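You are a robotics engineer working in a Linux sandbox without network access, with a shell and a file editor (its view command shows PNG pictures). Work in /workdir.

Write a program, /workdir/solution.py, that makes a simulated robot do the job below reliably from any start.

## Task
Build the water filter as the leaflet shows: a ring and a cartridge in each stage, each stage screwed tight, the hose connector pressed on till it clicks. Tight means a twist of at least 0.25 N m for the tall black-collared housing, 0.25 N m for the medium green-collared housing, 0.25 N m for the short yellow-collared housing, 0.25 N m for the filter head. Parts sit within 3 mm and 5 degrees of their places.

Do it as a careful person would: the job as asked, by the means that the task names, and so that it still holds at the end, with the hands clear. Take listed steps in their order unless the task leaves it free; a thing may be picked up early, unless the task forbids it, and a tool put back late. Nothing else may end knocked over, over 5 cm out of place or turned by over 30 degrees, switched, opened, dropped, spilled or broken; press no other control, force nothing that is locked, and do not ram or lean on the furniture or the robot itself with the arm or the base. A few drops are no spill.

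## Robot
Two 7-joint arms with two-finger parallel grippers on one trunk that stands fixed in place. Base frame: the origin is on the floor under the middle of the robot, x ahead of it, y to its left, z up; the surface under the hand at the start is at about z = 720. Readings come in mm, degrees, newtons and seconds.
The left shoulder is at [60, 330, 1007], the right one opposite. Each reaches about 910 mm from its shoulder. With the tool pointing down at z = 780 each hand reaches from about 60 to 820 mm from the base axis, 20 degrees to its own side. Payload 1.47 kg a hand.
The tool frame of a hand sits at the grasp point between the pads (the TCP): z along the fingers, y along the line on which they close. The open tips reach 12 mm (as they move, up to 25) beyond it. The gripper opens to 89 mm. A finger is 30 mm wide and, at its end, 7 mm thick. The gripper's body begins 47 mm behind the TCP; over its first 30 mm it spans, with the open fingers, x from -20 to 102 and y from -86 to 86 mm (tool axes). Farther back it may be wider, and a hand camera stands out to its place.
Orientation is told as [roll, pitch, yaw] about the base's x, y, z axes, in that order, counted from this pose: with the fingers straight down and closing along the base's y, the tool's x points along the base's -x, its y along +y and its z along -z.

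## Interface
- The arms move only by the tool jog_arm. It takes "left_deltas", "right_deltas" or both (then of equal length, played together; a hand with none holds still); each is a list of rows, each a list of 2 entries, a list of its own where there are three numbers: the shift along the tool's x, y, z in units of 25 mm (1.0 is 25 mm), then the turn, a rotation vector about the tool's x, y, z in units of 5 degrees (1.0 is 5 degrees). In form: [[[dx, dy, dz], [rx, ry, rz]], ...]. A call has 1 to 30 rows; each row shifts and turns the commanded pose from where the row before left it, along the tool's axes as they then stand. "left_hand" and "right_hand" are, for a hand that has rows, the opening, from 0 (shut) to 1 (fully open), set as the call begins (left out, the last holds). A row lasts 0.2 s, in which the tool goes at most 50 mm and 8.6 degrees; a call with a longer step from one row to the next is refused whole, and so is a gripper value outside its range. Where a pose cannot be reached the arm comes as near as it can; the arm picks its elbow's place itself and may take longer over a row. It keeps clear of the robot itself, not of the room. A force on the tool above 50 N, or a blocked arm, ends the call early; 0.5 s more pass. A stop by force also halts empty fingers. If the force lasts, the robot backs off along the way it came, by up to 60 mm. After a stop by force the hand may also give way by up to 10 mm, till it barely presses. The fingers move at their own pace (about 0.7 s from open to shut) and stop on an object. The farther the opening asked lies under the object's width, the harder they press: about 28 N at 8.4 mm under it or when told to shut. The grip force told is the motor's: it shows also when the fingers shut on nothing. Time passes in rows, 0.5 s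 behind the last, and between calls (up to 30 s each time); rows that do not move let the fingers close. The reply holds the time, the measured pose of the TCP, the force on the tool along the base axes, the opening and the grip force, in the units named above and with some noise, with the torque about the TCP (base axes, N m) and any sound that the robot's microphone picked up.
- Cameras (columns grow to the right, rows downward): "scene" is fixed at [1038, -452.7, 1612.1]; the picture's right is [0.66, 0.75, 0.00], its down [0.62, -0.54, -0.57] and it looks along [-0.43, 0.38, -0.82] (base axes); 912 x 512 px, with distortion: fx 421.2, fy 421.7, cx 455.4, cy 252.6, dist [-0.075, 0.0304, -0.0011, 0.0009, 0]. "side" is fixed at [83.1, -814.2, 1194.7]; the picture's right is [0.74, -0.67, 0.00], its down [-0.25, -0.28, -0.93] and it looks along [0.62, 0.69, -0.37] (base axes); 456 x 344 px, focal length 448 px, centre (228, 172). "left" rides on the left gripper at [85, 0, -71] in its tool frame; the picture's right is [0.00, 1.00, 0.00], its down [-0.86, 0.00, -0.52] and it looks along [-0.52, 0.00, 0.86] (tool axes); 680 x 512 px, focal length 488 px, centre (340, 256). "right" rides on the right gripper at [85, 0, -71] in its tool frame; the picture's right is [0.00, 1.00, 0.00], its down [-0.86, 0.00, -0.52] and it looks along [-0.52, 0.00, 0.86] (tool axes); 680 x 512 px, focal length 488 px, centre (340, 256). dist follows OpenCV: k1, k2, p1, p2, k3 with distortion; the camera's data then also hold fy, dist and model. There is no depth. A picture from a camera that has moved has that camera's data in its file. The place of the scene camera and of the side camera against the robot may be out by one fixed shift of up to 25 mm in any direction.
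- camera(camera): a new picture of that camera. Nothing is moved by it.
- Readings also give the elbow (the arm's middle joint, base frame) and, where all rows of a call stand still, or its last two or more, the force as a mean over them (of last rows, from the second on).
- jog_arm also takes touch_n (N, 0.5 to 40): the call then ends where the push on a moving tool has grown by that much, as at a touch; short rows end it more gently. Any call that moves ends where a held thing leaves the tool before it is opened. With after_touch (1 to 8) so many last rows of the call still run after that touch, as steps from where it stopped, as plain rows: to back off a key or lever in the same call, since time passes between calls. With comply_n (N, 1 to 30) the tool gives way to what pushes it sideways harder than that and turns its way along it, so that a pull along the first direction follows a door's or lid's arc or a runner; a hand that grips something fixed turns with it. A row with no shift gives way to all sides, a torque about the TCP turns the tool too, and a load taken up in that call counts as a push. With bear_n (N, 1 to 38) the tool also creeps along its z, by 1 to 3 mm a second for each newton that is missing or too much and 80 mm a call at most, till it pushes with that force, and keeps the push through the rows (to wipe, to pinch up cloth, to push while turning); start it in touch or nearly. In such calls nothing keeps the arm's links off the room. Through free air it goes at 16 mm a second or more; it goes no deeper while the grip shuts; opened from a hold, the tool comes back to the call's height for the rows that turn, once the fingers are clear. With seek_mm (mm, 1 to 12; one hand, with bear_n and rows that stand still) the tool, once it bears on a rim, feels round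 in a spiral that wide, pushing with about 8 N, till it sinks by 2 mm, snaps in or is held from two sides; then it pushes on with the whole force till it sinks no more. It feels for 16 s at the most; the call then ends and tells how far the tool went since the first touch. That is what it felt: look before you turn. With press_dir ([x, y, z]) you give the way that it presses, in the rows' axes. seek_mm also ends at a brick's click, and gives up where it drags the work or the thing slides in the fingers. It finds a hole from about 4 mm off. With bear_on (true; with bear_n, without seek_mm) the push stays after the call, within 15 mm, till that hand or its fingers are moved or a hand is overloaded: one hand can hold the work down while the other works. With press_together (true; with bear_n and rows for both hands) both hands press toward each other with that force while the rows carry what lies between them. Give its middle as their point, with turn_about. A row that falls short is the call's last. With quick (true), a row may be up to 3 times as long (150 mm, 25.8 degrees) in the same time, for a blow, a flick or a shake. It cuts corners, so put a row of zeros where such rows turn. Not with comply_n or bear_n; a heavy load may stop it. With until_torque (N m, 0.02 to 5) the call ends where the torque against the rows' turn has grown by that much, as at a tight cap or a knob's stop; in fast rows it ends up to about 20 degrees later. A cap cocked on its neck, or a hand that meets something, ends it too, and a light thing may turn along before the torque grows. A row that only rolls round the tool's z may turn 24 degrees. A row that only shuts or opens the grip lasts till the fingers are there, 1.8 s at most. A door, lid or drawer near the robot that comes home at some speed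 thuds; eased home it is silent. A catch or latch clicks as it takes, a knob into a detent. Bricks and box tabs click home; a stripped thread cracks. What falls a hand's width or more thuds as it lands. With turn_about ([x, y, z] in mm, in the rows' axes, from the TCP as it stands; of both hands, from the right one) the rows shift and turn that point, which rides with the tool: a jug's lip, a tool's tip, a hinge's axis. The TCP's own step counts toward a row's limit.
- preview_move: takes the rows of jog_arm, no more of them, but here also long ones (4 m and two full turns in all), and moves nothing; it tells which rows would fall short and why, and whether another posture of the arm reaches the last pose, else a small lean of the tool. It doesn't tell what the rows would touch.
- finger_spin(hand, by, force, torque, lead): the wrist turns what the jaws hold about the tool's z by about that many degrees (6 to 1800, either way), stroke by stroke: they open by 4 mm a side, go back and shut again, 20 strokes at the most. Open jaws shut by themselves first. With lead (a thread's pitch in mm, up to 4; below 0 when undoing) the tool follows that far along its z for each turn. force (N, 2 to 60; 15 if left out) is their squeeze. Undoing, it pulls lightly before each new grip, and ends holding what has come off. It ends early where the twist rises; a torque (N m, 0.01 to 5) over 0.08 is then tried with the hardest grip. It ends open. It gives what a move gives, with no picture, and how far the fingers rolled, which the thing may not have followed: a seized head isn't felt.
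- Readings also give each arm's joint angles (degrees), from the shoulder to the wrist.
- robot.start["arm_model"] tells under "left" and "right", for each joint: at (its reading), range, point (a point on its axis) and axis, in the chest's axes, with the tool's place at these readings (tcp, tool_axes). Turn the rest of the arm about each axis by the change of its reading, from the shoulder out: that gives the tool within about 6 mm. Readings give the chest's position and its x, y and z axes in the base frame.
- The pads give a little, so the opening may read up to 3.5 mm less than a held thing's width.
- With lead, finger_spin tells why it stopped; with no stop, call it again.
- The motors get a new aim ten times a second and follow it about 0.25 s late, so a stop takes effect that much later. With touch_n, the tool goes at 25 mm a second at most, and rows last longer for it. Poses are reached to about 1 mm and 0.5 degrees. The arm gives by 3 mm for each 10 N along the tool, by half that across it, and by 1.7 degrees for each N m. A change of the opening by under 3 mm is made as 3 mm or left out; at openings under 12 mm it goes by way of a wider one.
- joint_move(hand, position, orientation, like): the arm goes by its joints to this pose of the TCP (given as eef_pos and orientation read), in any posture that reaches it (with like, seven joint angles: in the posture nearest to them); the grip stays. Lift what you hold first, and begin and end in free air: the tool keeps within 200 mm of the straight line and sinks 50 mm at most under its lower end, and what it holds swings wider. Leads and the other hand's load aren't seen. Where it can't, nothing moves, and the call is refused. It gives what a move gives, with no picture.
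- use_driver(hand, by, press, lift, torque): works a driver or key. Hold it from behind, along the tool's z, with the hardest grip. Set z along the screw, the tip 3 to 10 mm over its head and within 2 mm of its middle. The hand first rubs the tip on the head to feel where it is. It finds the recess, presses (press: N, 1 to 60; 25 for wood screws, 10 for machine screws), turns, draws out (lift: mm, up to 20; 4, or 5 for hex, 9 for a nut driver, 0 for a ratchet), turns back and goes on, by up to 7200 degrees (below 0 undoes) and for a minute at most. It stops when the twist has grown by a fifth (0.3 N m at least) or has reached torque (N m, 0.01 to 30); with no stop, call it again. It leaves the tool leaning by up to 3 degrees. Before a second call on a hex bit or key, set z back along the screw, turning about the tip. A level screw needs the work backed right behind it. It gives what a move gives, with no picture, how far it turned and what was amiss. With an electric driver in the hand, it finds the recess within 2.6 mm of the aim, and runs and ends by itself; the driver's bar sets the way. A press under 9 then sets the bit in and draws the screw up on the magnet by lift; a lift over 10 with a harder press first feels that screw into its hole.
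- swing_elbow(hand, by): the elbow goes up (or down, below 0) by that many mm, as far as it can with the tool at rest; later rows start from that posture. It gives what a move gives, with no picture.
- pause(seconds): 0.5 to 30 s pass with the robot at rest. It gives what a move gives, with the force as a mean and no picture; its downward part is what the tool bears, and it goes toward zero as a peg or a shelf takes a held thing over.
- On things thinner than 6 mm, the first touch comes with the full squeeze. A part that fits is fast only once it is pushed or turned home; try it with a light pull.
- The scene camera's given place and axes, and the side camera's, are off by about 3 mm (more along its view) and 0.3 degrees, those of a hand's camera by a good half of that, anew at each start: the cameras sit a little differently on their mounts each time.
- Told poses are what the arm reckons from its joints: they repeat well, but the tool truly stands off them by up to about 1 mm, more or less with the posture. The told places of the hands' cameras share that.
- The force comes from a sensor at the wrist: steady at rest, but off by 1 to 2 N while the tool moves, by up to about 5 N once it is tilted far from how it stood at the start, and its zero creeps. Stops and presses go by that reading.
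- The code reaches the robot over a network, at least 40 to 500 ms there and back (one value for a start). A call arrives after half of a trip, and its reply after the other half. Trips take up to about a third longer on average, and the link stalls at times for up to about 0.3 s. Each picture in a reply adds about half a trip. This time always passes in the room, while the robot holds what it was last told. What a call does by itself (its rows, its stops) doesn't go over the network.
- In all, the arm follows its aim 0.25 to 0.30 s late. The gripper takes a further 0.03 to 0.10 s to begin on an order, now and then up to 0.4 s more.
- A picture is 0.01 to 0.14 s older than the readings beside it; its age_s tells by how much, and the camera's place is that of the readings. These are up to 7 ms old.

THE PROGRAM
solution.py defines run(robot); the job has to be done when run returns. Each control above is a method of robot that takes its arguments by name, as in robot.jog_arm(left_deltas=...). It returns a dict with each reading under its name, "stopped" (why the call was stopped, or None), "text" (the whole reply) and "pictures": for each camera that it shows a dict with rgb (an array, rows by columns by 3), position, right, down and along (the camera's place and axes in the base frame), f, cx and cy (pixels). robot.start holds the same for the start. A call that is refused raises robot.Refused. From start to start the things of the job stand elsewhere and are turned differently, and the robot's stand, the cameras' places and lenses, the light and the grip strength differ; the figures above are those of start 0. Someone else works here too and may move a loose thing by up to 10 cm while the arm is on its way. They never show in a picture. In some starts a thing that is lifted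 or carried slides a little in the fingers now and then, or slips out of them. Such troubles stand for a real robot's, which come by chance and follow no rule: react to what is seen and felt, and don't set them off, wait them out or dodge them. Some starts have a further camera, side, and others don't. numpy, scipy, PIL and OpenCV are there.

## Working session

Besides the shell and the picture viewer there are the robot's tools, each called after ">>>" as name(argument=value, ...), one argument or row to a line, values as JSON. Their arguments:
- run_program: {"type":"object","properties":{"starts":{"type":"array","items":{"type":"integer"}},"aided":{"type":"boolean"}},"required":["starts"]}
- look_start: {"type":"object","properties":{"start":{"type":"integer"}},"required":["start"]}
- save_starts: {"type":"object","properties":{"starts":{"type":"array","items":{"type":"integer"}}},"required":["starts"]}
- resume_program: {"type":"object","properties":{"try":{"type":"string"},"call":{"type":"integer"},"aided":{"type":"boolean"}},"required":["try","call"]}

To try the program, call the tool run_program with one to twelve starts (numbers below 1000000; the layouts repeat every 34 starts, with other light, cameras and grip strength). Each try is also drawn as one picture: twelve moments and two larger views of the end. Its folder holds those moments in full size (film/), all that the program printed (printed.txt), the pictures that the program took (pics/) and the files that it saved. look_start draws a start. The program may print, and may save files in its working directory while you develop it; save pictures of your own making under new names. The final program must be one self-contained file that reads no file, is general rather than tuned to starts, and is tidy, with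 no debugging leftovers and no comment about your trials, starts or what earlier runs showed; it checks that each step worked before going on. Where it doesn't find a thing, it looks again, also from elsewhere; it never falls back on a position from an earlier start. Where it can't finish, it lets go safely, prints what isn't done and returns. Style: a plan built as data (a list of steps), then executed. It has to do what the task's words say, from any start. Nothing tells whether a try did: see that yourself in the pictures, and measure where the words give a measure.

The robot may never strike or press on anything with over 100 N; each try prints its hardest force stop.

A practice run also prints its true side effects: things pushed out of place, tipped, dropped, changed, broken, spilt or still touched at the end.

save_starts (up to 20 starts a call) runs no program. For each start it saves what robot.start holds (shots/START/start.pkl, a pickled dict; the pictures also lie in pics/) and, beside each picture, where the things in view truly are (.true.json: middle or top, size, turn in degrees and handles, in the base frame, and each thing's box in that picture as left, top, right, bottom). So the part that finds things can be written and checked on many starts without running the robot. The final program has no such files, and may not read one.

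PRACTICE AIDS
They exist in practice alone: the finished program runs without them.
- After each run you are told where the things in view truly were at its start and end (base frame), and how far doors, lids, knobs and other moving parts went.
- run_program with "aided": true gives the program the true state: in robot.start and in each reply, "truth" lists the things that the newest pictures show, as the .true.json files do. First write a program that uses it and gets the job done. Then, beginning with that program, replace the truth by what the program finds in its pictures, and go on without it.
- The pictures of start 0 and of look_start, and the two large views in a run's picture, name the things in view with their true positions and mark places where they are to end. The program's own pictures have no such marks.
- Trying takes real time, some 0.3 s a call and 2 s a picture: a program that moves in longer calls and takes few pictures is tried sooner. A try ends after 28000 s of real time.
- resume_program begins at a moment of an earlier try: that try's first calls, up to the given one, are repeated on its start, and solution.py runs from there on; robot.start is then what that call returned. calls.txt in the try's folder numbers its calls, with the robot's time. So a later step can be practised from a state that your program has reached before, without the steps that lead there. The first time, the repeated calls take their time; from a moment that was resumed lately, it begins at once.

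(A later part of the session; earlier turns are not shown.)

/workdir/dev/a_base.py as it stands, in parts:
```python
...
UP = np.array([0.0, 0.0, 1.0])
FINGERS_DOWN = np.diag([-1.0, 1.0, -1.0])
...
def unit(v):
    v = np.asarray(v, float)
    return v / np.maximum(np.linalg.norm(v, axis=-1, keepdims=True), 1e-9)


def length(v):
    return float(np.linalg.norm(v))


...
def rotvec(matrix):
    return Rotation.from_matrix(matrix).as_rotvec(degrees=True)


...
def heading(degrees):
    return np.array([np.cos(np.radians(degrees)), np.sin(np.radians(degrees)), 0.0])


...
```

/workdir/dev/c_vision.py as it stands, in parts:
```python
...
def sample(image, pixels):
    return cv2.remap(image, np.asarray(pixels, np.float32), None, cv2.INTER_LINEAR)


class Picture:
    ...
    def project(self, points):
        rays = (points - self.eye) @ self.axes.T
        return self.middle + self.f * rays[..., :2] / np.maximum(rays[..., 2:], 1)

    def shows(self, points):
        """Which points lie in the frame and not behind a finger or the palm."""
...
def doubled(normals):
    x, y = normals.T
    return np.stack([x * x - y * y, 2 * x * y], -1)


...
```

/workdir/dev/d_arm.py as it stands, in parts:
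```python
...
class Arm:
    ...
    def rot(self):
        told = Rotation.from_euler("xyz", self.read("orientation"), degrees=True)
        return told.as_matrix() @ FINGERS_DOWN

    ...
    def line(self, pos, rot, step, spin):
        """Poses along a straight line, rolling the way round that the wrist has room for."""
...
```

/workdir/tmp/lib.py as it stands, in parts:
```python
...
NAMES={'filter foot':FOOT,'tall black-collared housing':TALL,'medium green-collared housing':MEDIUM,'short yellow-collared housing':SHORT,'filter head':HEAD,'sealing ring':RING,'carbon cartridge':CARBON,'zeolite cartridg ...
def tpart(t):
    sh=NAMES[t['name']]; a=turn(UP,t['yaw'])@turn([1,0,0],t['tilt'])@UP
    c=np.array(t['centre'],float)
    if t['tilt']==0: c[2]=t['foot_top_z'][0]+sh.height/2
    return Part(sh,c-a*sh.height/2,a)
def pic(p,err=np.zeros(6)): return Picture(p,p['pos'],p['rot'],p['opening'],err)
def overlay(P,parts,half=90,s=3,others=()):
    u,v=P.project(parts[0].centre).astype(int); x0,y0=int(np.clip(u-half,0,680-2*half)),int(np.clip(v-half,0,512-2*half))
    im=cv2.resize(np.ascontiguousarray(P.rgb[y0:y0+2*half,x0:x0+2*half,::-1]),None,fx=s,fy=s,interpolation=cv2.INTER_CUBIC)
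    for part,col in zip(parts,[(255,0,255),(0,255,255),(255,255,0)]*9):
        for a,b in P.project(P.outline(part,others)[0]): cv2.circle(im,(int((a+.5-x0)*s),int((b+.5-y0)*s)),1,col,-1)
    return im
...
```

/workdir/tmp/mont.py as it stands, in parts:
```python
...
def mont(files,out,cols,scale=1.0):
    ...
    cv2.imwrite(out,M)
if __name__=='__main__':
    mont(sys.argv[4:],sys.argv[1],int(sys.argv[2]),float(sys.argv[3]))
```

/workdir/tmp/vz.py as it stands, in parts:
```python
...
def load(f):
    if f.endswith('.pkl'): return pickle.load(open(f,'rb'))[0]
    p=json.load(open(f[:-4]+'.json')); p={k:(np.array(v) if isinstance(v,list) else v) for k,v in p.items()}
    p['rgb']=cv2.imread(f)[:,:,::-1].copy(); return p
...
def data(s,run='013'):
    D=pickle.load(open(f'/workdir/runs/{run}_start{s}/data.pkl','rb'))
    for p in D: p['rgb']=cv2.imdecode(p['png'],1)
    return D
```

>>> run_program(
  starts=[6,16,20,5],
  aided=true,
)

```text
start 6: the program ran to its end; ended at 222 s after 142 calls; force stops 0; side effects: none; picture: runs/014_start6/film.png
truly, at the start (base frame, mm): filter foot middle [653.0, -44.0, 752.0], turned -92.0 degrees; sealing ring middle [564.0, -250.0, 739.0], turned -90.0 degrees; carbon cartridge middle [691.0, -168.0, 753.0], turned 158.0 degrees; sealing ring middle [564.0, -328.0, 739.0], turned -90.0 degrees; zeolite cartridge middle [630.0, -175.0, 749.0], turned -90.0 degrees; sealing ring middle [642.0, -250.0, 739.0], turned -90.0 degrees; felt cartridge middle [560.0, -175.0, 745.0], turned -90.0 degrees; sealing ring middle [642.0, -328.0, 739.0], turned -90.0 degrees; mesh cartridge middle [703.0, -278.0, 739.0], turned 8.0 degrees; tall black-collared housing middle [667.0, 222.0, 757.0],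 turned -86.0 degrees; medium green-collared housing middle [674.0, 130.0, 753.0], turned -86.0 degrees; short yellow-collared housing middle [595.0, 184.0, 749.0], turned 9.0 degrees; filter head middle [547.0, 99.0, 747.0], turned -56.0 degrees; hose connector middle [708.0, -328.0, 752.0], turned -90.0 degrees; cartridge board middle [630.0, -255.0, 728.0], turned -90.0 degrees; blue t-shirt middle [464.0, -556.0, 765.0], its own corners (two of the hem, then the upper outer ends) [[563.0, -600.0, 722.0], [530.0, -581.0, 721.0], [560.0, -516.0, 750.0], [561.0, -531.0, 724.0]], the middle of its top edge [405.0, -534.0, 798.0], 12% lying open
truly, at the end (base frame, mm): filter foot middle [653.0, -44.0, 752.0], turned -92.0 degrees; sealing ring middle [564.0, -250.0, 739.0], turned -90.0 degrees; carbon cartridge middle [691.0, -168.0, 753.0], turned 158.0 degrees; sealing ring middle [564.0, -328.0, 739.0], turned -90.0 degrees; zeolite cartridge middle [630.0, -175.0, 749.0], turned -90.0 degrees; sealing ring middle [642.0, -250.0, 739.0], turned -90.0 degrees; felt cartridge middle [560.0, -175.0, 745.0], turned -90.0 degrees; sealing ring middle [642.0, -328.0, 739.0], turned -90.0 degrees; mesh cartridge middle [703.0, -278.0, 739.0], turned 8.0 degrees; tall black-collared housing middle [667.0, 222.0, 757.0], turned -86.0 degrees; medium green-collared housing middle [674.0, 130.0, 753.0], turned -86.0 degrees; short yellow-collared housing middle [595.0, 184.0, 749.0], turned 9.0 degrees; filter head middle [547.0, 99.0, 747.0], turned -56.0 degrees; hose connector middle [708.0, -328.0, 752.0], turned -90.0 degrees; blue t-shirt middle [464.0, -556.0, 765.0], its own corners (two of the hem, then the upper outer ends) [[563.0, -600.0, 722.0], [530.0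, -581.0, 721.0], [560.0, -516.0, 750.0], [561.0, -531.0, 724.0]], the middle of its top edge [405.0, -534.0, 798.0], 12% lying open; cartridge board middle [630.0, -255.0, 728.0], turned -90.0 degrees

start 16: the program ran to its end; ended at 218 s after 142 calls; force stops 0; side effects: none; picture: runs/014_start16/film.png
truly, at the start (base frame, mm): filter foot middle [612.0, 9.0, 752.0], turned -93.0 degrees; sealing ring middle [568.0, -209.0, 739.0], turned -91.0 degrees; carbon cartridge middle [699.0, -142.0, 753.0], turned 15.0 degrees; sealing ring middle [567.0, -287.0, 739.0], turned -91.0 degrees; zeolite cartridge middle [646.0, -149.0, 749.0], turned 19.0 degrees; sealing ring middle [646.0, -210.0, 739.0], turned -91.0 degrees; felt cartridge middle [566.0, -134.0, 745.0], turned -91.0 degrees; sealing ring middle [645.0, -288.0, 739.0], turned -91.0 degrees; mesh cartridge middle [750.0, -218.0, 736.0], turned -82.0 degrees; tall black-collared housing middle [682.0, 276.0, 757.0], turned -90.0 degrees; medium green-collared housing middle [682.0, 184.0, 753.0], turned -90.0 degrees; short yellow-collared housing middle [563.0, 294.0, 749.0], turned 80.0 degrees; filter head middle [556.0, 189.0, 747.0], turned 153.0 degrees; hose connector middle [711.0, -290.0, 752.0], turned -91.0 degrees; green housing tray middle [630.0, 230.0, 728.0], turned -90.0 degrees; paint brush middle [769.0, 428.0, 726.0], turned -28.0 degrees
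truly, at the end (base frame, mm): filter foot middle [612.0, 9.0, 752.0], turned -93.0 degrees; sealing ring middle [568.0, -209.0, 739.0], turned -91.0 degrees; carbon cartridge middle [699.0, -142.0, 753.0], turned 15.0 degrees; sealing ring middle [567.0, -287.0, 739.0], turned -91.0 degrees; zeolite cartridge middle [646.0, -149.0, 749.0], turned 19.0 degrees; sealing ring middle [646.0, -210.0, 739.0], turned -91.0 degrees; felt cartridge middle [566.0, -134.0, 745.0], turned -91.0 degrees; sealing ring middle [645.0, -288.0, 739.0], turned -91.0 degrees; mesh cartridge middle [750.0, -218.0, 736.0], turned -82.0 degrees; tall black-collared housing middle [682.0, 276.0, 757.0], turned -90.0 degrees; medium green-collared housing middle [682.0, 184.0, 753.0], turned -90.0 degrees; short yellow-collared housing middle [563.0, 294.0, 749.0], turned 80.0 degrees; filter head middle [556.0, 189.0, 747.0], turned 153.0 degrees; hose connector middle [711.0, -290.0, 752.0], turned -91.0 degrees; blue t-shirt middle [463.0, -506.0, 765.0], its own corners (two of the hem, then the upper outer ends) [[563.0, -550.0, 722.0], [530.0, -531.0, 721.0], [560.0, -466.0, 750.0], [560.0, -481.0, 724.0]], the middle of its top edge [405.0, -484.0, 798.0], 12% lying open; green housing tray middle [630.0, 230.0, 728.0], turned -90.0 degrees

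start 20: the program ran to its end; ended at 257 s after 142 calls; force stops 0; side effects: none; picture: runs/014_start20/film.png
truly, at the start (base frame, mm): filter foot middle [632.0, 34.0, 752.0], turned -82.0 degrees; sealing ring middle [558.0, -202.0, 739.0], turned -92.0 degrees; carbon cartridge middle [692.0, -118.0, 753.0], turned 67.0 degrees; sealing ring middle [555.0, -280.0, 739.0], turned -92.0 degrees; zeolite cartridge middle [627.0, -129.0, 749.0], turned -92.0 degrees; sealing ring middle [636.0, -205.0, 739.0], turned -92.0 degrees; felt cartridge middle [557.0, -127.0, 745.0], turned -92.0 degrees; sealing ring middle [633.0, -283.0, 739.0], turned -92.0 degrees; mesh cartridge middle [702.0, -207.0, 739.0], turned -92.0 degrees; tall black-collared housing middle [711.0, 274.0, 751.0], turned 16.0 degrees; medium green-collared housing middle [683.0, 183.0, 753.0], turned -89.0 degrees; short yellow-collared housing middle [600.0, 298.0, 749.0], turned -33.0 degrees; filter head middle [552.0, 195.0, 747.0], turned 122.0 degrees; hose connector middle [797.0, -245.0, 733.0], turned -165.0 degrees; green housing tray middle [631.0, 229.0, 728.0], turned -89.0 degrees; cartridge board middle [624.0, -209.0, 728.0], turned -92.0 degrees
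truly, at the end (base frame, mm): filter foot middle [632.0, 34.0, 752.0], turned -82.0 degrees; sealing ring middle [558.0, -202.0, 739.0], turned -92.0 degrees; carbon cartridge middle [692.0, -118.0, 753.0], turned 67.0 degrees; sealing ring middle [555.0, -280.0, 739.0], turned -92.0 degrees; zeolite cartridge middle [627.0, -129.0, 749.0], turned -92.0 degrees; sealing ring middle [636.0, -205.0, 739.0], turned -92.0 degrees; felt cartridge middle [557.0, -127.0, 745.0], turned -92.0 degrees; sealing ring middle [633.0, -283.0, 739.0], turned -92.0 degrees; mesh cartridge middle [702.0, -207.0, 739.0], turned -92.0 degrees; tall black-collared housing middle [711.0, 274.0, 751.0], turned 16.0 degrees; medium green-collared housing middle [683.0, 183.0, 753.0], turned -89.0 degrees; short yellow-collared housing middle [600.0, 298.0, 749.0], turned -33.0 degrees; filter head middle [552.0, 195.0, 747.0], turned 122.0 degrees; hose connector middle [797.0, -245.0, 733.0], turned -165.0 degrees; blue t-shirt middle [463.0, -506.0, 765.0], its own corners (two of the hem, then the upper outer ends) [[563.0, -550.0, 722.0], [530.0, -531.0, 721.0], [560.0, -466.0, 750.0], [560.0, -481.0, 724.0]], the middle of its top edge [405.0, -484.0, 798.0], 12% lying open; green housing tray middle [631.0, 229.0, 728.0], turned -89.0 degrees

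start 5: the program ran to its end; ended at 268 s after 142 calls; force stops 0; side effects: none; picture: runs/014_start5/film.png
truly, at the start (base frame, mm): filter foot middle [656.0, 168.0, 752.0], turned -79.0 degrees; sealing ring middle [564.0, -50.0, 739.0], turned -90.0 degrees; carbon cartridge middle [700.0, 25.0, 753.0], turned -90.0 degrees; sealing ring middle [564.0, -128.0, 739.0], turned -90.0 degrees; zeolite cartridge middle [630.0, 25.0, 749.0], turned -90.0 degrees; sealing ring middle [642.0, -50.0, 739.0], turned -90.0 degrees; felt cartridge middle [560.0, 25.0, 745.0], turned -90.0 degrees; sealing ring middle [642.0, -128.0, 739.0], turned -90.0 degrees; mesh cartridge middle [732.0, -180.0, 735.0], turned 149.0 degrees; tall black-collared housing middle [692.0, 439.0, 751.0], turned 6.0 degrees; medium green-collared housing middle [685.0, 330.0, 753.0], turned 99.0 degrees; short yellow-collared housing middle [571.0, 431.0, 749.0], turned -91.0 degrees; filter head middle [587.0, 320.0, 747.0], turned -57.0 degrees; hose connector middle [732.0, -122.0, 743.0], turned 116.0 degrees; green housing tray middle [622.0, 384.0, 728.0], turned -91.0 degrees; cartridge board middle [630.0, -55.0, 728.0], turned -90.0 degrees
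truly, at the end (base frame, mm): filter foot middle [656.0, 168.0, 752.0], turned -79.0 degrees; sealing ring middle [564.0, -50.0, 739.0], turned -90.0 degrees; carbon cartridge middle [700.0, 25.0, 753.0], turned -90.0 degrees; sealing ring middle [564.0, -128.0, 739.0], turned -90.0 degrees; zeolite cartridge middle [630.0, 25.0, 749.0], turned -90.0 degrees; sealing ring middle [642.0, -50.0, 739.0], turned -90.0 degrees; felt cartridge middle [560.0, 25.0, 745.0], turned -90.0 degrees; sealing ring middle [642.0, -128.0, 739.0], turned -90.0 degrees; mesh cartridge middle [732.0, -180.0, 735.0], turned 149.0 degrees; tall black-collared housing middle [692.0, 439.0, 751.0], turned 6.0 degrees; medium green-collared housing middle [685.0, 330.0, 753.0], turned 99.0 degrees; short yellow-collared housing middle [571.0, 431.0, 749.0], turned -91.0 degrees; filter head middle [587.0, 320.0, 747.0], turned -57.0 degrees; hose connector middle [732.0, -122.0, 743.0], turned 116.0 degrees; blue t-shirt middle [463.0, -356.0, 765.0], its own corners (two of the hem, then the upper outer ends) [[563.0, -400.0, 722.0], [530.0, -381.0, 721.0], [560.0, -316.0, 750.0], [560.0, -331.0, 724.0]], the middle of its top edge [405.0, -334.0, 798.0], 12% lying open; green housing tray middle [622.0, 384.0, 728.0], turned -91.0 degrees
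```

```bash
cd /workdir; cat > tmp/a.py <<'E'
from lib import *
ims=[]
D=data(6,'014')
for p in D:
    if p['tag'].startswith('side'):
        t=[t for t in p['truth'] if t['name']==p['tag'][5:]]
        t=min(t,key=lambda t:length(np.array(t['centre'])-p['pos']))
        P=pic(p); T=tpart(t)
        ims.append(overlay(P,[T],half=125,s=1.8))
mont(ims[::2],'tmp/m.png',4)
mont([p['rgb'][:,:,::-1].copy() for p in data(20,'014')[:6]],'tmp/m0.png',3,0.7)
E
python3 tmp/a.py
```

```text
(no output)
```

View /workdir/tmp/m.png

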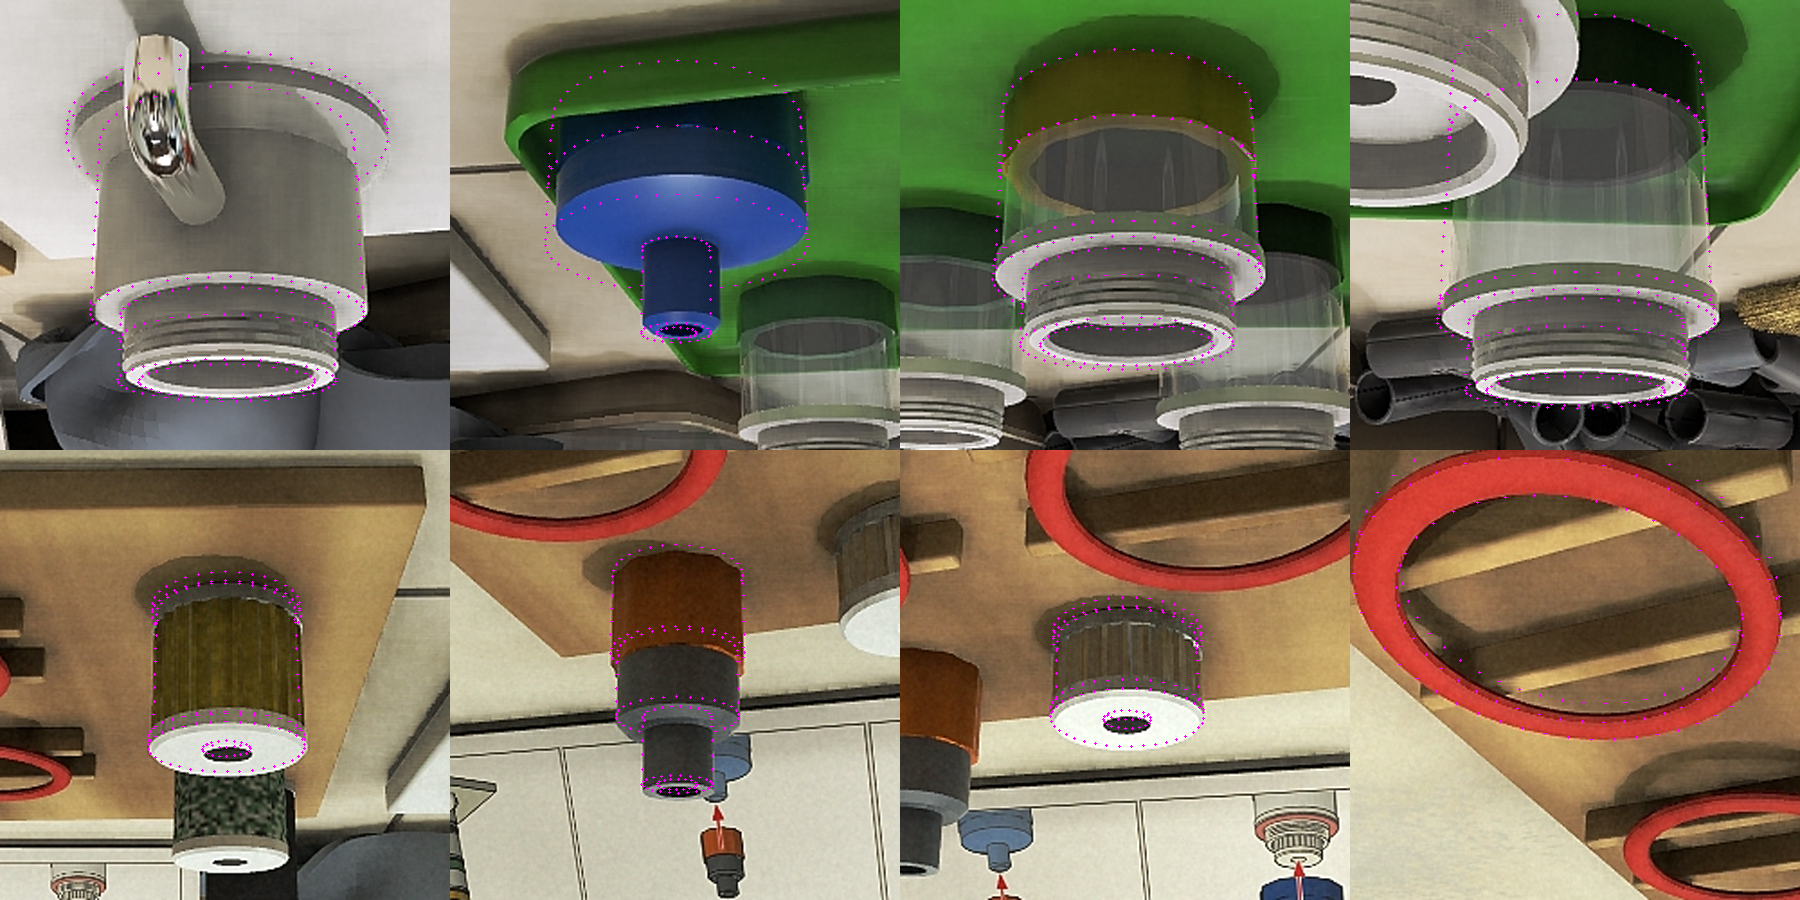

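View /workdir/tmp/m0.png

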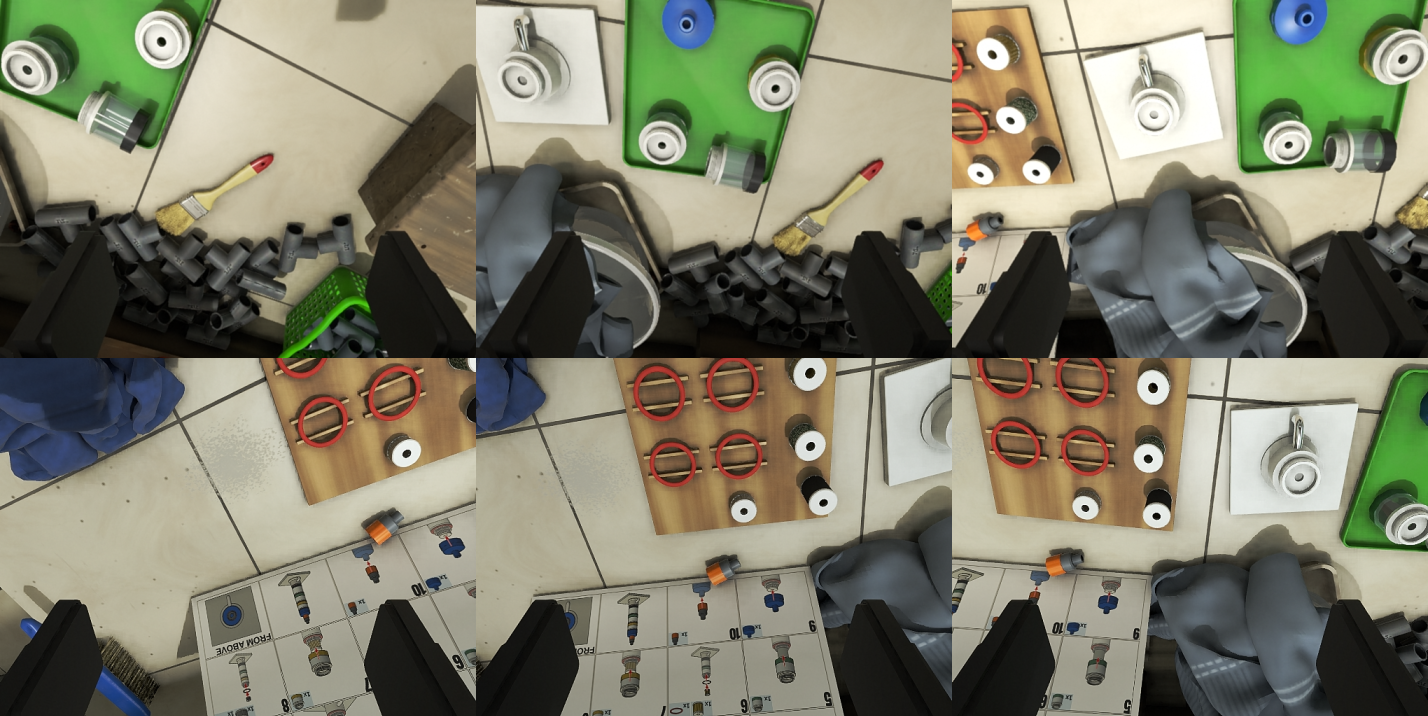

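```bash
cd /workdir; cat > tmp/ba.py <<'E'
# bundle adjust: camera errors, part xy, circle sizes
from lib import *
from scipy.optimize import least_squares
import scipy.sparse as sp
def collect(runs):
    obs=[]
    for run,s in runs:
        for i,p in enumerate(data(s,run)):
            if p['tag']=='survey': continue
            for t in p['truth']:
                if t['name'] in NAMES and t['tilt']==0:
                    T=tpart(t); P=pic(p)
                    u=P.project(T.centre); d=length(T.centre-P.eye)
                    if d<260 and 70<u[0]<610 and 60<u[1]<400 and P.shows(np.array([T.top,T.base])).all():
                        obs.append(dict(cam=(run,s,p['side']),key=(run,s,t['name'],tuple(t['centre']),p['side']),p=p,T=T,i=i))
    return obs
def calibrate(obs,errs,parts,n=2):
    for cam in sorted({o['cam'] for o in obs}):
        os_=[o for o in obs if o['cam']==cam]; keys=sorted({o['key'] for o in os_})
        e=errs.get(cam,np.zeros(6))
        for it in range(n):
            rows=[];rhs=[];cache={}
            for o in os_:
                T=parts.setdefault(o['key'],o['T']); T=replace(T,shape=SH[T.shape.name]); parts[o['key']]=T
                P=cache.setdefault(o['i'],pic(o['p'],e))
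                q=fit(T,[P],LEVEL,reach=3 if it==0 else 1.5); o['score']=q.score
                if q.score<0.45: continue
                X=q.at(0.85*q.shape.height); u=P.project(X); A=[]
                for k in range(6):
                    d=np.zeros(6); d[k]=.01; Q=pic(o['p'],e+d)
                    ray=np.r_[(u-Q.middle)/Q.f,1]@Q.axes; Y=Q.eye+ray*(X[2]-Q.eye[2])/ray[2]; A.append((Y-X)[:2]/.01)
                A=np.array(A).T; B=np.zeros((2,2*len(keys))); k=keys.index(o['key']); B[:,2*k:2*k+2]=-np.eye(2)
                w=1/0.3*(X-P.eye)[2]/-length(X-P.eye)
                rows.append(w*np.hstack([A,B])); rhs.append(-w*(q.base-T.base)[:2])
            sg=np.r_[[1.7]*3,[.17]*3,[2]*(2*len(keys))]
            M=np.vstack(rows+[np.diag(1/sg)]); b=np.r_[np.concatenate(rhs),-e/sg[:6],np.zeros(2*len(keys))]
            x=least_squares(lambda x:M@x-b,np.zeros(M.shape[1]),jac=lambda x:M,loss='soft_l1').x
            e=e+x[:6]
            for k,key in enumerate(keys): parts[key]=replace(parts[key],base=parts[key].base+np.r_[x[6+2*k:8+2*k],0])
            res=(M@x-b)[:2*len(rows)]*.3
        errs[cam]=e; print(cam,e,'rms %.2f med %.2f'%(res.std(),np.median(abs(res))),len(rows),len(os_))
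SH={s.name:s for s in NAMES.values()}
if __name__=='__main__':
    obs=collect([('014',s) for s in (6,16,20,5)])
    errs={};parts={}
    calibrate(obs,errs,parts)
    pickle.dump((errs,{k:v.base for k,v in parts.items()}),open('tmp/cal.pkl','wb'))
    ims=[]
    for sh in (FOOT,SHORT,HEAD,FELT,CONNECTOR,RING):
        rs=np.arange(1,37,.2); zs=np.arange(-3,sh.height+4,.2); acc=np.zeros((len(zs),len(rs))); n=acc+1e-9
        for o in obs:
            if o['T'].shape is not sh or o['score']<.4: continue
            P=pic(o['p'],errs[o['cam']]); T=parts[o['key']]
            w=3 if o['p']['tag'].startswith('side') else 1
            for a in np.arange(0,360,10):
                h=heading(a); X=T.base+rs[None,:,None]*h+zs[:,None,None]*UP
                u=P.project(X); tn=unit(P.project(X+np.cross(UP,h))-u); nn=tn[...,::-1]*[1,-1]
                v=(sample(P.edges,u)*doubled(nn.reshape(-1,2)).reshape(nn.shape)).sum(2)
                acc+=w*v; n+=w
        im=np.clip(acc/n*220+40,0,255).astype(np.uint8)[::-1]; im=cv2.cvtColor(cv2.resize(im,None,fx=2.4,fy=2.4),8)
        for z in range(0,int(sh.height)+4,5):
            y=int((zs[-1]-z)*12+1); cv2.line(im,(0,y),(im.shape[1],y),(0,90,0)); cv2.putText(im,str(z),(0,y),0,.4,(0,255,255))
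        for r in range(5,37,5):
            x=int((r-1)*12+1); cv2.line(im,(x,0),(x,im.shape[0]),(0,90,0)); cv2.putText(im,str(r),(x,12),0,.4,(0,255,255))
        ims.append(im)
    mont(ims[:4],'tmp/m.png',4); mont(ims[4:],'tmp/m0.png',2)
E
time python3 tmp/ba.py
```

```text
('014', 5, 'left') [-1.28  2.01 -0.72 -0.05  0.06  0.08] rms 0.15 med 0.11 12 12
('014', 5, 'right') [-2.05  0.8   1.31 -0.03  0.08 -0.13] rms 0.18 med 0.09 25 25
('014', 6, 'left') [ 0.01  0.71 -1.13  0.32 -0.01  0.13] rms 0.16 med 0.09 26 26
('014', 6, 'right') [-0.72 -0.97  1.41 -0.11  0.15  0.06] rms 0.18 med 0.09 41 42
('014', 16, 'left') [ 0.25 -0.33  0.11 -0.01  0.05 -0.02] rms 0.09 med 0.06 17 17
('014', 16, 'right') [ 0.28  0.26 -1.06  0.02  0.13  0.04] rms 0.39 med 0.14 31 31
('014', 20, 'left') [ 0.58  0.91 -2.51  0.42 -0.2   0.64] rms 0.18 med 0.11 12 13
('014', 20, 'right') [-1.6  -0.66  2.72 -0.48  0.46 -0.61] rms 0.25 med 0.12 31 31
real	0m29.424s
user	0m32.195s
sys	0m0.971s
```

View /workdir/tmp/m.png

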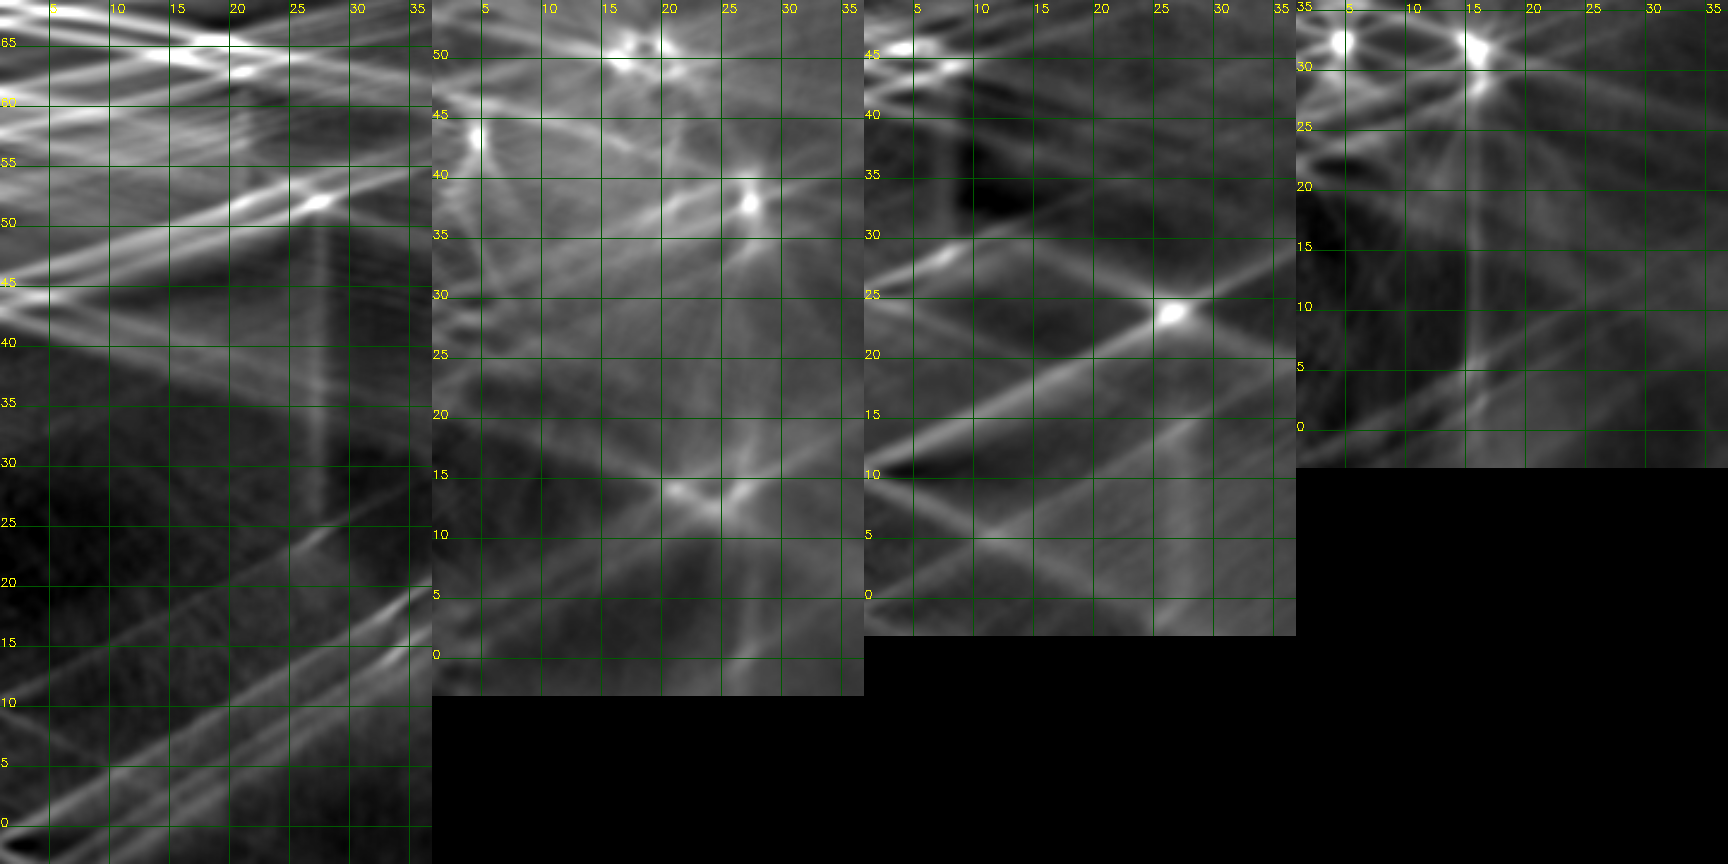

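View /workdir/tmp/m0.png

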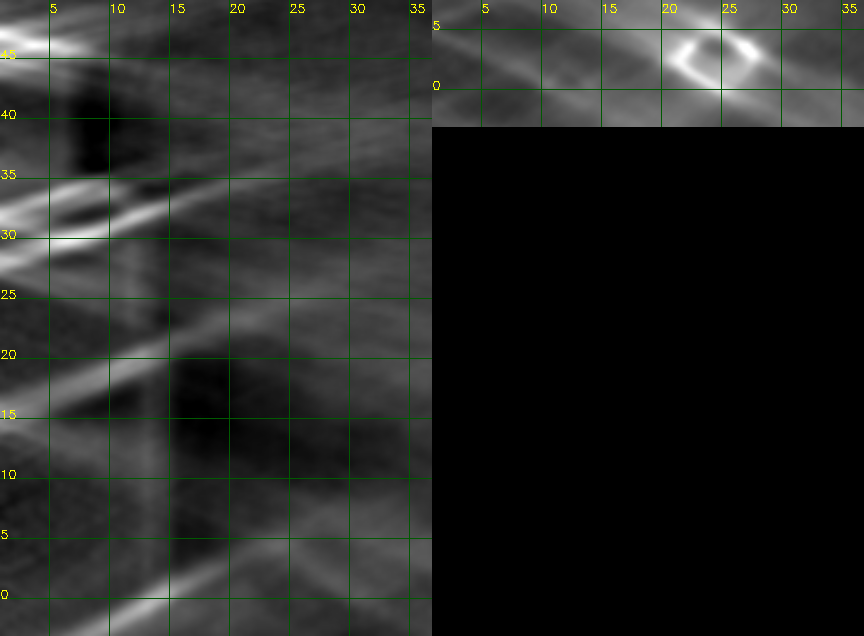

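```bash
cd /workdir; cat > tmp/a.py <<'E'
from lib import *
for s in range(40):
    S=pickle.load(open(f'shots/{s}/start.pkl','rb'))
    print(s,[(c,round(p['f'],1),p['cx'],p['cy'],p['rgb'].shape[:2],[k for k in p if k in('dist','fy','model')]) for c,p in S['pictures'].items() if c in('left','right')],np.round(S['chest position'],1),np.round(rotvec(np.array(S['chest axes'])),2)) if s%4==0 else None
print({tuple(sorted(p)) for s in range(40) for c,p in pickle.load(open(f'shots/{s}/start.pkl','rb'))['pictures'].items() if c in('left','right')})
for s in (6,20):
  for p in data(s,'014')[6:12]:
    print(s,p['side'],p['rot'].T@(p['position']-p['pos']),p['rot'].T@p['along'],p['rot'].T@p['right'],p['f'])
E
python3 tmp/a.py
```

```text
0 [('right', 488.5, 340.0, 256.0, (512, 680), []), ('left', 488.5, 340.0, 256.0, (512, 680), [])] [  -0.1   -0.  1007. ] [0.   0.   0.01]
4 [('right', 488.5, 340.0, 256.0, (512, 680), []), ('left', 488.5, 340.0, 256.0, (512, 680), [])] [  -0.1   -0.1 1007.1] [0.   0.   0.01]
8 [('right', 488.5, 340.0, 256.0, (512, 680), []), ('left', 488.5, 340.0, 256.0, (512, 680), [])] [  -0.1    0.  1007. ] [0.   0.   0.01]
12 [('right', 488.5, 340.0, 256.0, (512, 680), []), ('left', 488.5, 340.0, 256.0, (512, 680), [])] [   0.2   -0.  1007.1] [0. 0. 0.]
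16 [('right', 488.5, 340.0, 256.0, (512, 680), []), ('left', 488.5, 340.0, 256.0, (512, 680), [])] [  -0.1    0.  1007.3] [0.   0.   0.01]
20 [('right', 488.5, 340.0, 256.0, (512, 680), []), ('left', 488.5, 340.0, 256.0, (512, 680), [])] [   0.1    0.1 1007. ] [0.   0.   0.01]
24 [('right', 488.5, 340.0, 256.0, (512, 680), []), ('left', 488.5, 340.0, 256.0, (512, 680), [])] [   0.    0. 1007.] [0.   0.   0.01]
28 [('right', 488.5, 340.0, 256.0, (512, 680), []), ('left', 488.5, 340.0, 256.0, (512, 680), [])] [  -0.     0.1 1006.8] [0.   0.   0.01]
32 [('right', 488.5, 340.0, 256.0, (512, 680), []), ('left', 488.5, 340.0, 256.0, (512, 680), [])] [   0.2    0.  1006.6] [0.   0.   0.01]
36 [('right', 488.5, 340.0, 256.0, (512, 680), []), ('left', 488.5, 340.0, 256.0, (512, 680), [])] [  -0.1   -0.  1006.9] [0.   0.   0.01]
{('age_s', 'along', 'cx', 'cy', 'down', 'f', 'position', 'rgb', 'right')}
6 left [ 84.81   0.26 -69.9 ] [-0.52 -0.    0.85] [-0.  1.  0.] 488.5
6 left [ 84.52   0.14 -70.01] [-0.52 -0.    0.86] [-0.  1.  0.] 488.5
6 left [ 85.19  -0.59 -70.1 ] [-0.52 -0.    0.86] [-0.  1. -0.] 488.5
6 left [ 85.52  -0.2  -69.85] [-0.52  0.    0.86] [-0.  1. -0.] 488.5
6 left [ 85.41   0.39 -69.95] [-0.52  0.    0.86] [-0.  1. -0.] 488.5
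6 left [ 85.32   0.53 -70.09] [-0.52 -0.    0.86] [-0.  1.  0.] 488.5
20 left [ 84.61  -0.29 -69.85] [-0.52 -0.    0.86] [-0.  1. -0.] 488.5
20 left [ 85.45  -0.47 -69.75] [-0.52 -0.    0.86] [-0.  1.  0.] 488.5
20 left [ 85.61   0.15 -70.15] [-0.52 -0.    0.86] [-0.  1.  0.] 488.5
20 left [ 85.12   0.66 -70.  ] [-0.52  0.    0.86] [ 0.  1. -0.] 488.5
20 left [ 84.48  -0.04 -69.8 ] [-0.52  0.    0.86] [ 0.  1. -0.] 488.5
20 left [ 85.03  -0.19 -69.73] [-0.52  0.    0.86] [-0.  1. -0.] 488.5
```

```bash
cd /workdir; cat > tmp/a.py <<'E'
from lib import *
for s in (0,6,20):
    S=pickle.load(open(f'shots/{s}/start.pkl','rb'))
    for side in ('left','right'):
        p=S['pictures'][side]; rot=Rotation.from_euler('xyz',S[side+'_orientation'],degrees=True).as_matrix()@FINGERS_DOWN
        print(s,side,rot.T@(p['position']-np.array(S[side+'_eef_pos'])), (rot.T@p['along']*1000).round(1))
for s in (20,):
  for p in data(s,'014'):
    print(s,p['side'],p['tag'][:9],p['pos'],p['position']-p['pos']-p['rot']@[85,0,-71],(p['rot'].T@p['along']*1000).round(1),(p['rot'].T@p['right']*1000).round(1))
E
python3 tmp/a.py; tail -5 runs/014_start20/calls.txt | cut -c1-300
```

```text
0 left [ 85.4   0.1 -70.3] [-517.5   -1.2  855.7]
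0 right [ 84.7   -0.52 -71.5 ] [-518.    -1.   855.4]
6 left [ 85.    0.5 -69.7] [-518.4   -1.6  855.2]
6 right [ 85.5  -0.6 -71.9] [-518.8   -1.6  854.9]
20 left [ 84.78  -0.3  -69.85] [-518.7    1.   854.9]
20 right [ 85.4    0.75 -72.1 ] [-518.2    1.4  855.2]
20 left survey [ 589.4  379.5 1059.7] [ 0.66 -0.37 -0.8 ] [-518.8    0.6  855. ] [   0.7 1000.    -0.3]
20 left survey [ 589.8  230.2 1059.9] [ 0.31 -0.29 -1.15] [-519.     0.3  854.8] [  -0.2 1000.    -0.4]
20 left survey [ 589.7   79.7 1060.2] [ 0.38 -0.25 -1.1 ] [-518.3    1.3  855.2] [   0.4 1000.    -1.2]
20 right survey [ 590.1 -370.  1060.2] [-0.35  0.78  1.2 ] [-517.8    1.6  855.5] [   0.9 1000.    -1.3]
20 right survey [ 590.  -229.5 1060.2] [-0.4   0.79  1.5 ] [-517.5    0.4  855.6] [  -0.6 1000.    -0.9]
20 right survey [ 590.5  -90.  1060.2] [-0.78  0.84  1.25] [-518.8    0.4  854.9] [   0.6 1000.    -0.2]
20 left cal short [599.9 297.8 835.5] [ 0.45 -0.17 -1.15] [-518.2   -0.2  855.3] [ -0.6 999.9  -0. ]
20 left cal short [600.1 297.6 916. ] [ 0.52 -0.39 -1.25] [-517.8   -2.   855.4] [  -1.1 1000.     1.6]
20 left cal short [600.  297.9 835.8] [ 0.58 -0.24 -0.85] [-515.5   -1.8  856.9] [  -0.2 1000.     1.9]
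20 left cal short [600.  298.  915.7] [ 0.66 -0.16 -1.  ] [-516.3    1.1  856.4] [   0.2 1000.    -1.3]
20 left cal short [600.7 297.7 836.1] [ 0.41 -0.32 -1.2 ] [-517.     1.5  856. ] [   0.  1000.    -1.8]
20 left side filt [571.9  43.2 816.2] [ 0.72 -0.31 -1.02] [-518.2    0.1  855.3] [  -1.2 1000.    -0.8]
20 left side filt [575.8  10.5 817. ] [ 0.7  -0.44 -0.9 ] [-518.6    0.7  855. ] [   0.2 1000.    -0.7]
20 left side filt [492.1 191.7 817.4] [ 0.69 -0.43 -1.01] [-517.9    0.   855.5] [  -0.9 1000.    -0.6]
20 left side filt [502.5 160.1 816.8] [ 0.56  0.2  -1.02] [-518.    -0.3  855.4] [  -0.5 1000.     0.1]
20 left side shor [541.8 282.3 816.5] [ 0.55 -0.19 -1.02] [-518.1   -0.9  855.3] [  -0.7 1000.     0.7]
20 left side shor [558.8 253.8 816.8] [ 0.51 -0.32 -0.92] [-519.1   -0.9  854.7] [  -0.  1000.     1.1]
20 left side tall [652.2 259.3 816.7] [ 0.85 -0.43 -1.02] [-517.7    0.5  855.6] [   0.2 1000.1   -0.5]
20 left side tall [668.7 230.7 816.4] [ 0.56 -0.31 -0.62] [-518.3   -0.1  855.2] [   0.2 1000.     0.2]
20 right cal felt  [ 557.4 -126.7  819.1] [-0.86  0.64  1.2 ] [-518.3    1.2  855.1] [   0.7 1000.    -1. ]
20 right cal felt  [ 557.1 -127.   899.1] [-0.7   0.7   1.35] [-516.8    0.7  856.1] [  -0.6 1000.    -1.3]
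20 right cal felt  [ 557.2 -126.7  819.7] [-0.41  1.01  1.3 ] [-516.2    0.   856.5] [ -0.1 999.9  -0.1]
20 right cal felt  [ 557.2 -127.2  899. ] [-0.5   0.84  1.35] [-517.1   -1.8  855.9] [  -1.  1000.     1.5]
20 right cal felt  [ 557.3 -127.3  819.5] [-0.3   0.64  1.2 ] [-518.9   -0.5  854.8] [  -0.1 1000.     0.5]
20 right side felt [ 496.8 -131.4  815.4] [-0.41  0.63  1.48] [-517.7    0.1  855.6] [  -0.7 1000.    -0.5]
20 right side felt [504.5 -99.4 815.5] [-0.55  0.68  1.28] [-517.2    1.3  855.9] [  -0.8 1000.    -2.1]
20 right side hose [ 738.2 -233.8  815.6] [-0.34  0.73  1.4 ] [-517.8    0.6  855.4] [  -0.9 1000.1   -1.2]
20 right side hose [ 753.3 -204.6  815.6] [-0.45  0.55  1.48] [-517.4   -0.2  855.7] [  -1.3 1000.1   -0.4]
20 right side mesh [ 642.5 -199.9  815.3] [-0.13  1.07  1.48] [-517.8    0.2  855.6] [  -0.5 1000.    -0.5]
20 right side mesh [ 655.5 -169.8  815.7] [-0.3   0.59  1.18] [-517.6    0.6  855.6] [  -0.6 1000.    -1.1]
20 right side seal [ 574.4 -269.5  815.6] [-0.19  0.69  1.29] [-518.3    1.4  855.3] [  -0.4 1000.    -1.7]
20 right side seal [ 590.5 -240.6  815.6] [-0.23  0.73  1.38] [-517.1    0.4  855.9] [  -1.3 1000.    -1.4]
138 249.7 s jog_arm
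139 250.0 s camera
140 251.9 s jog_arm
141 253.8 s jog_arm
142 256.6 s jog_arm
```

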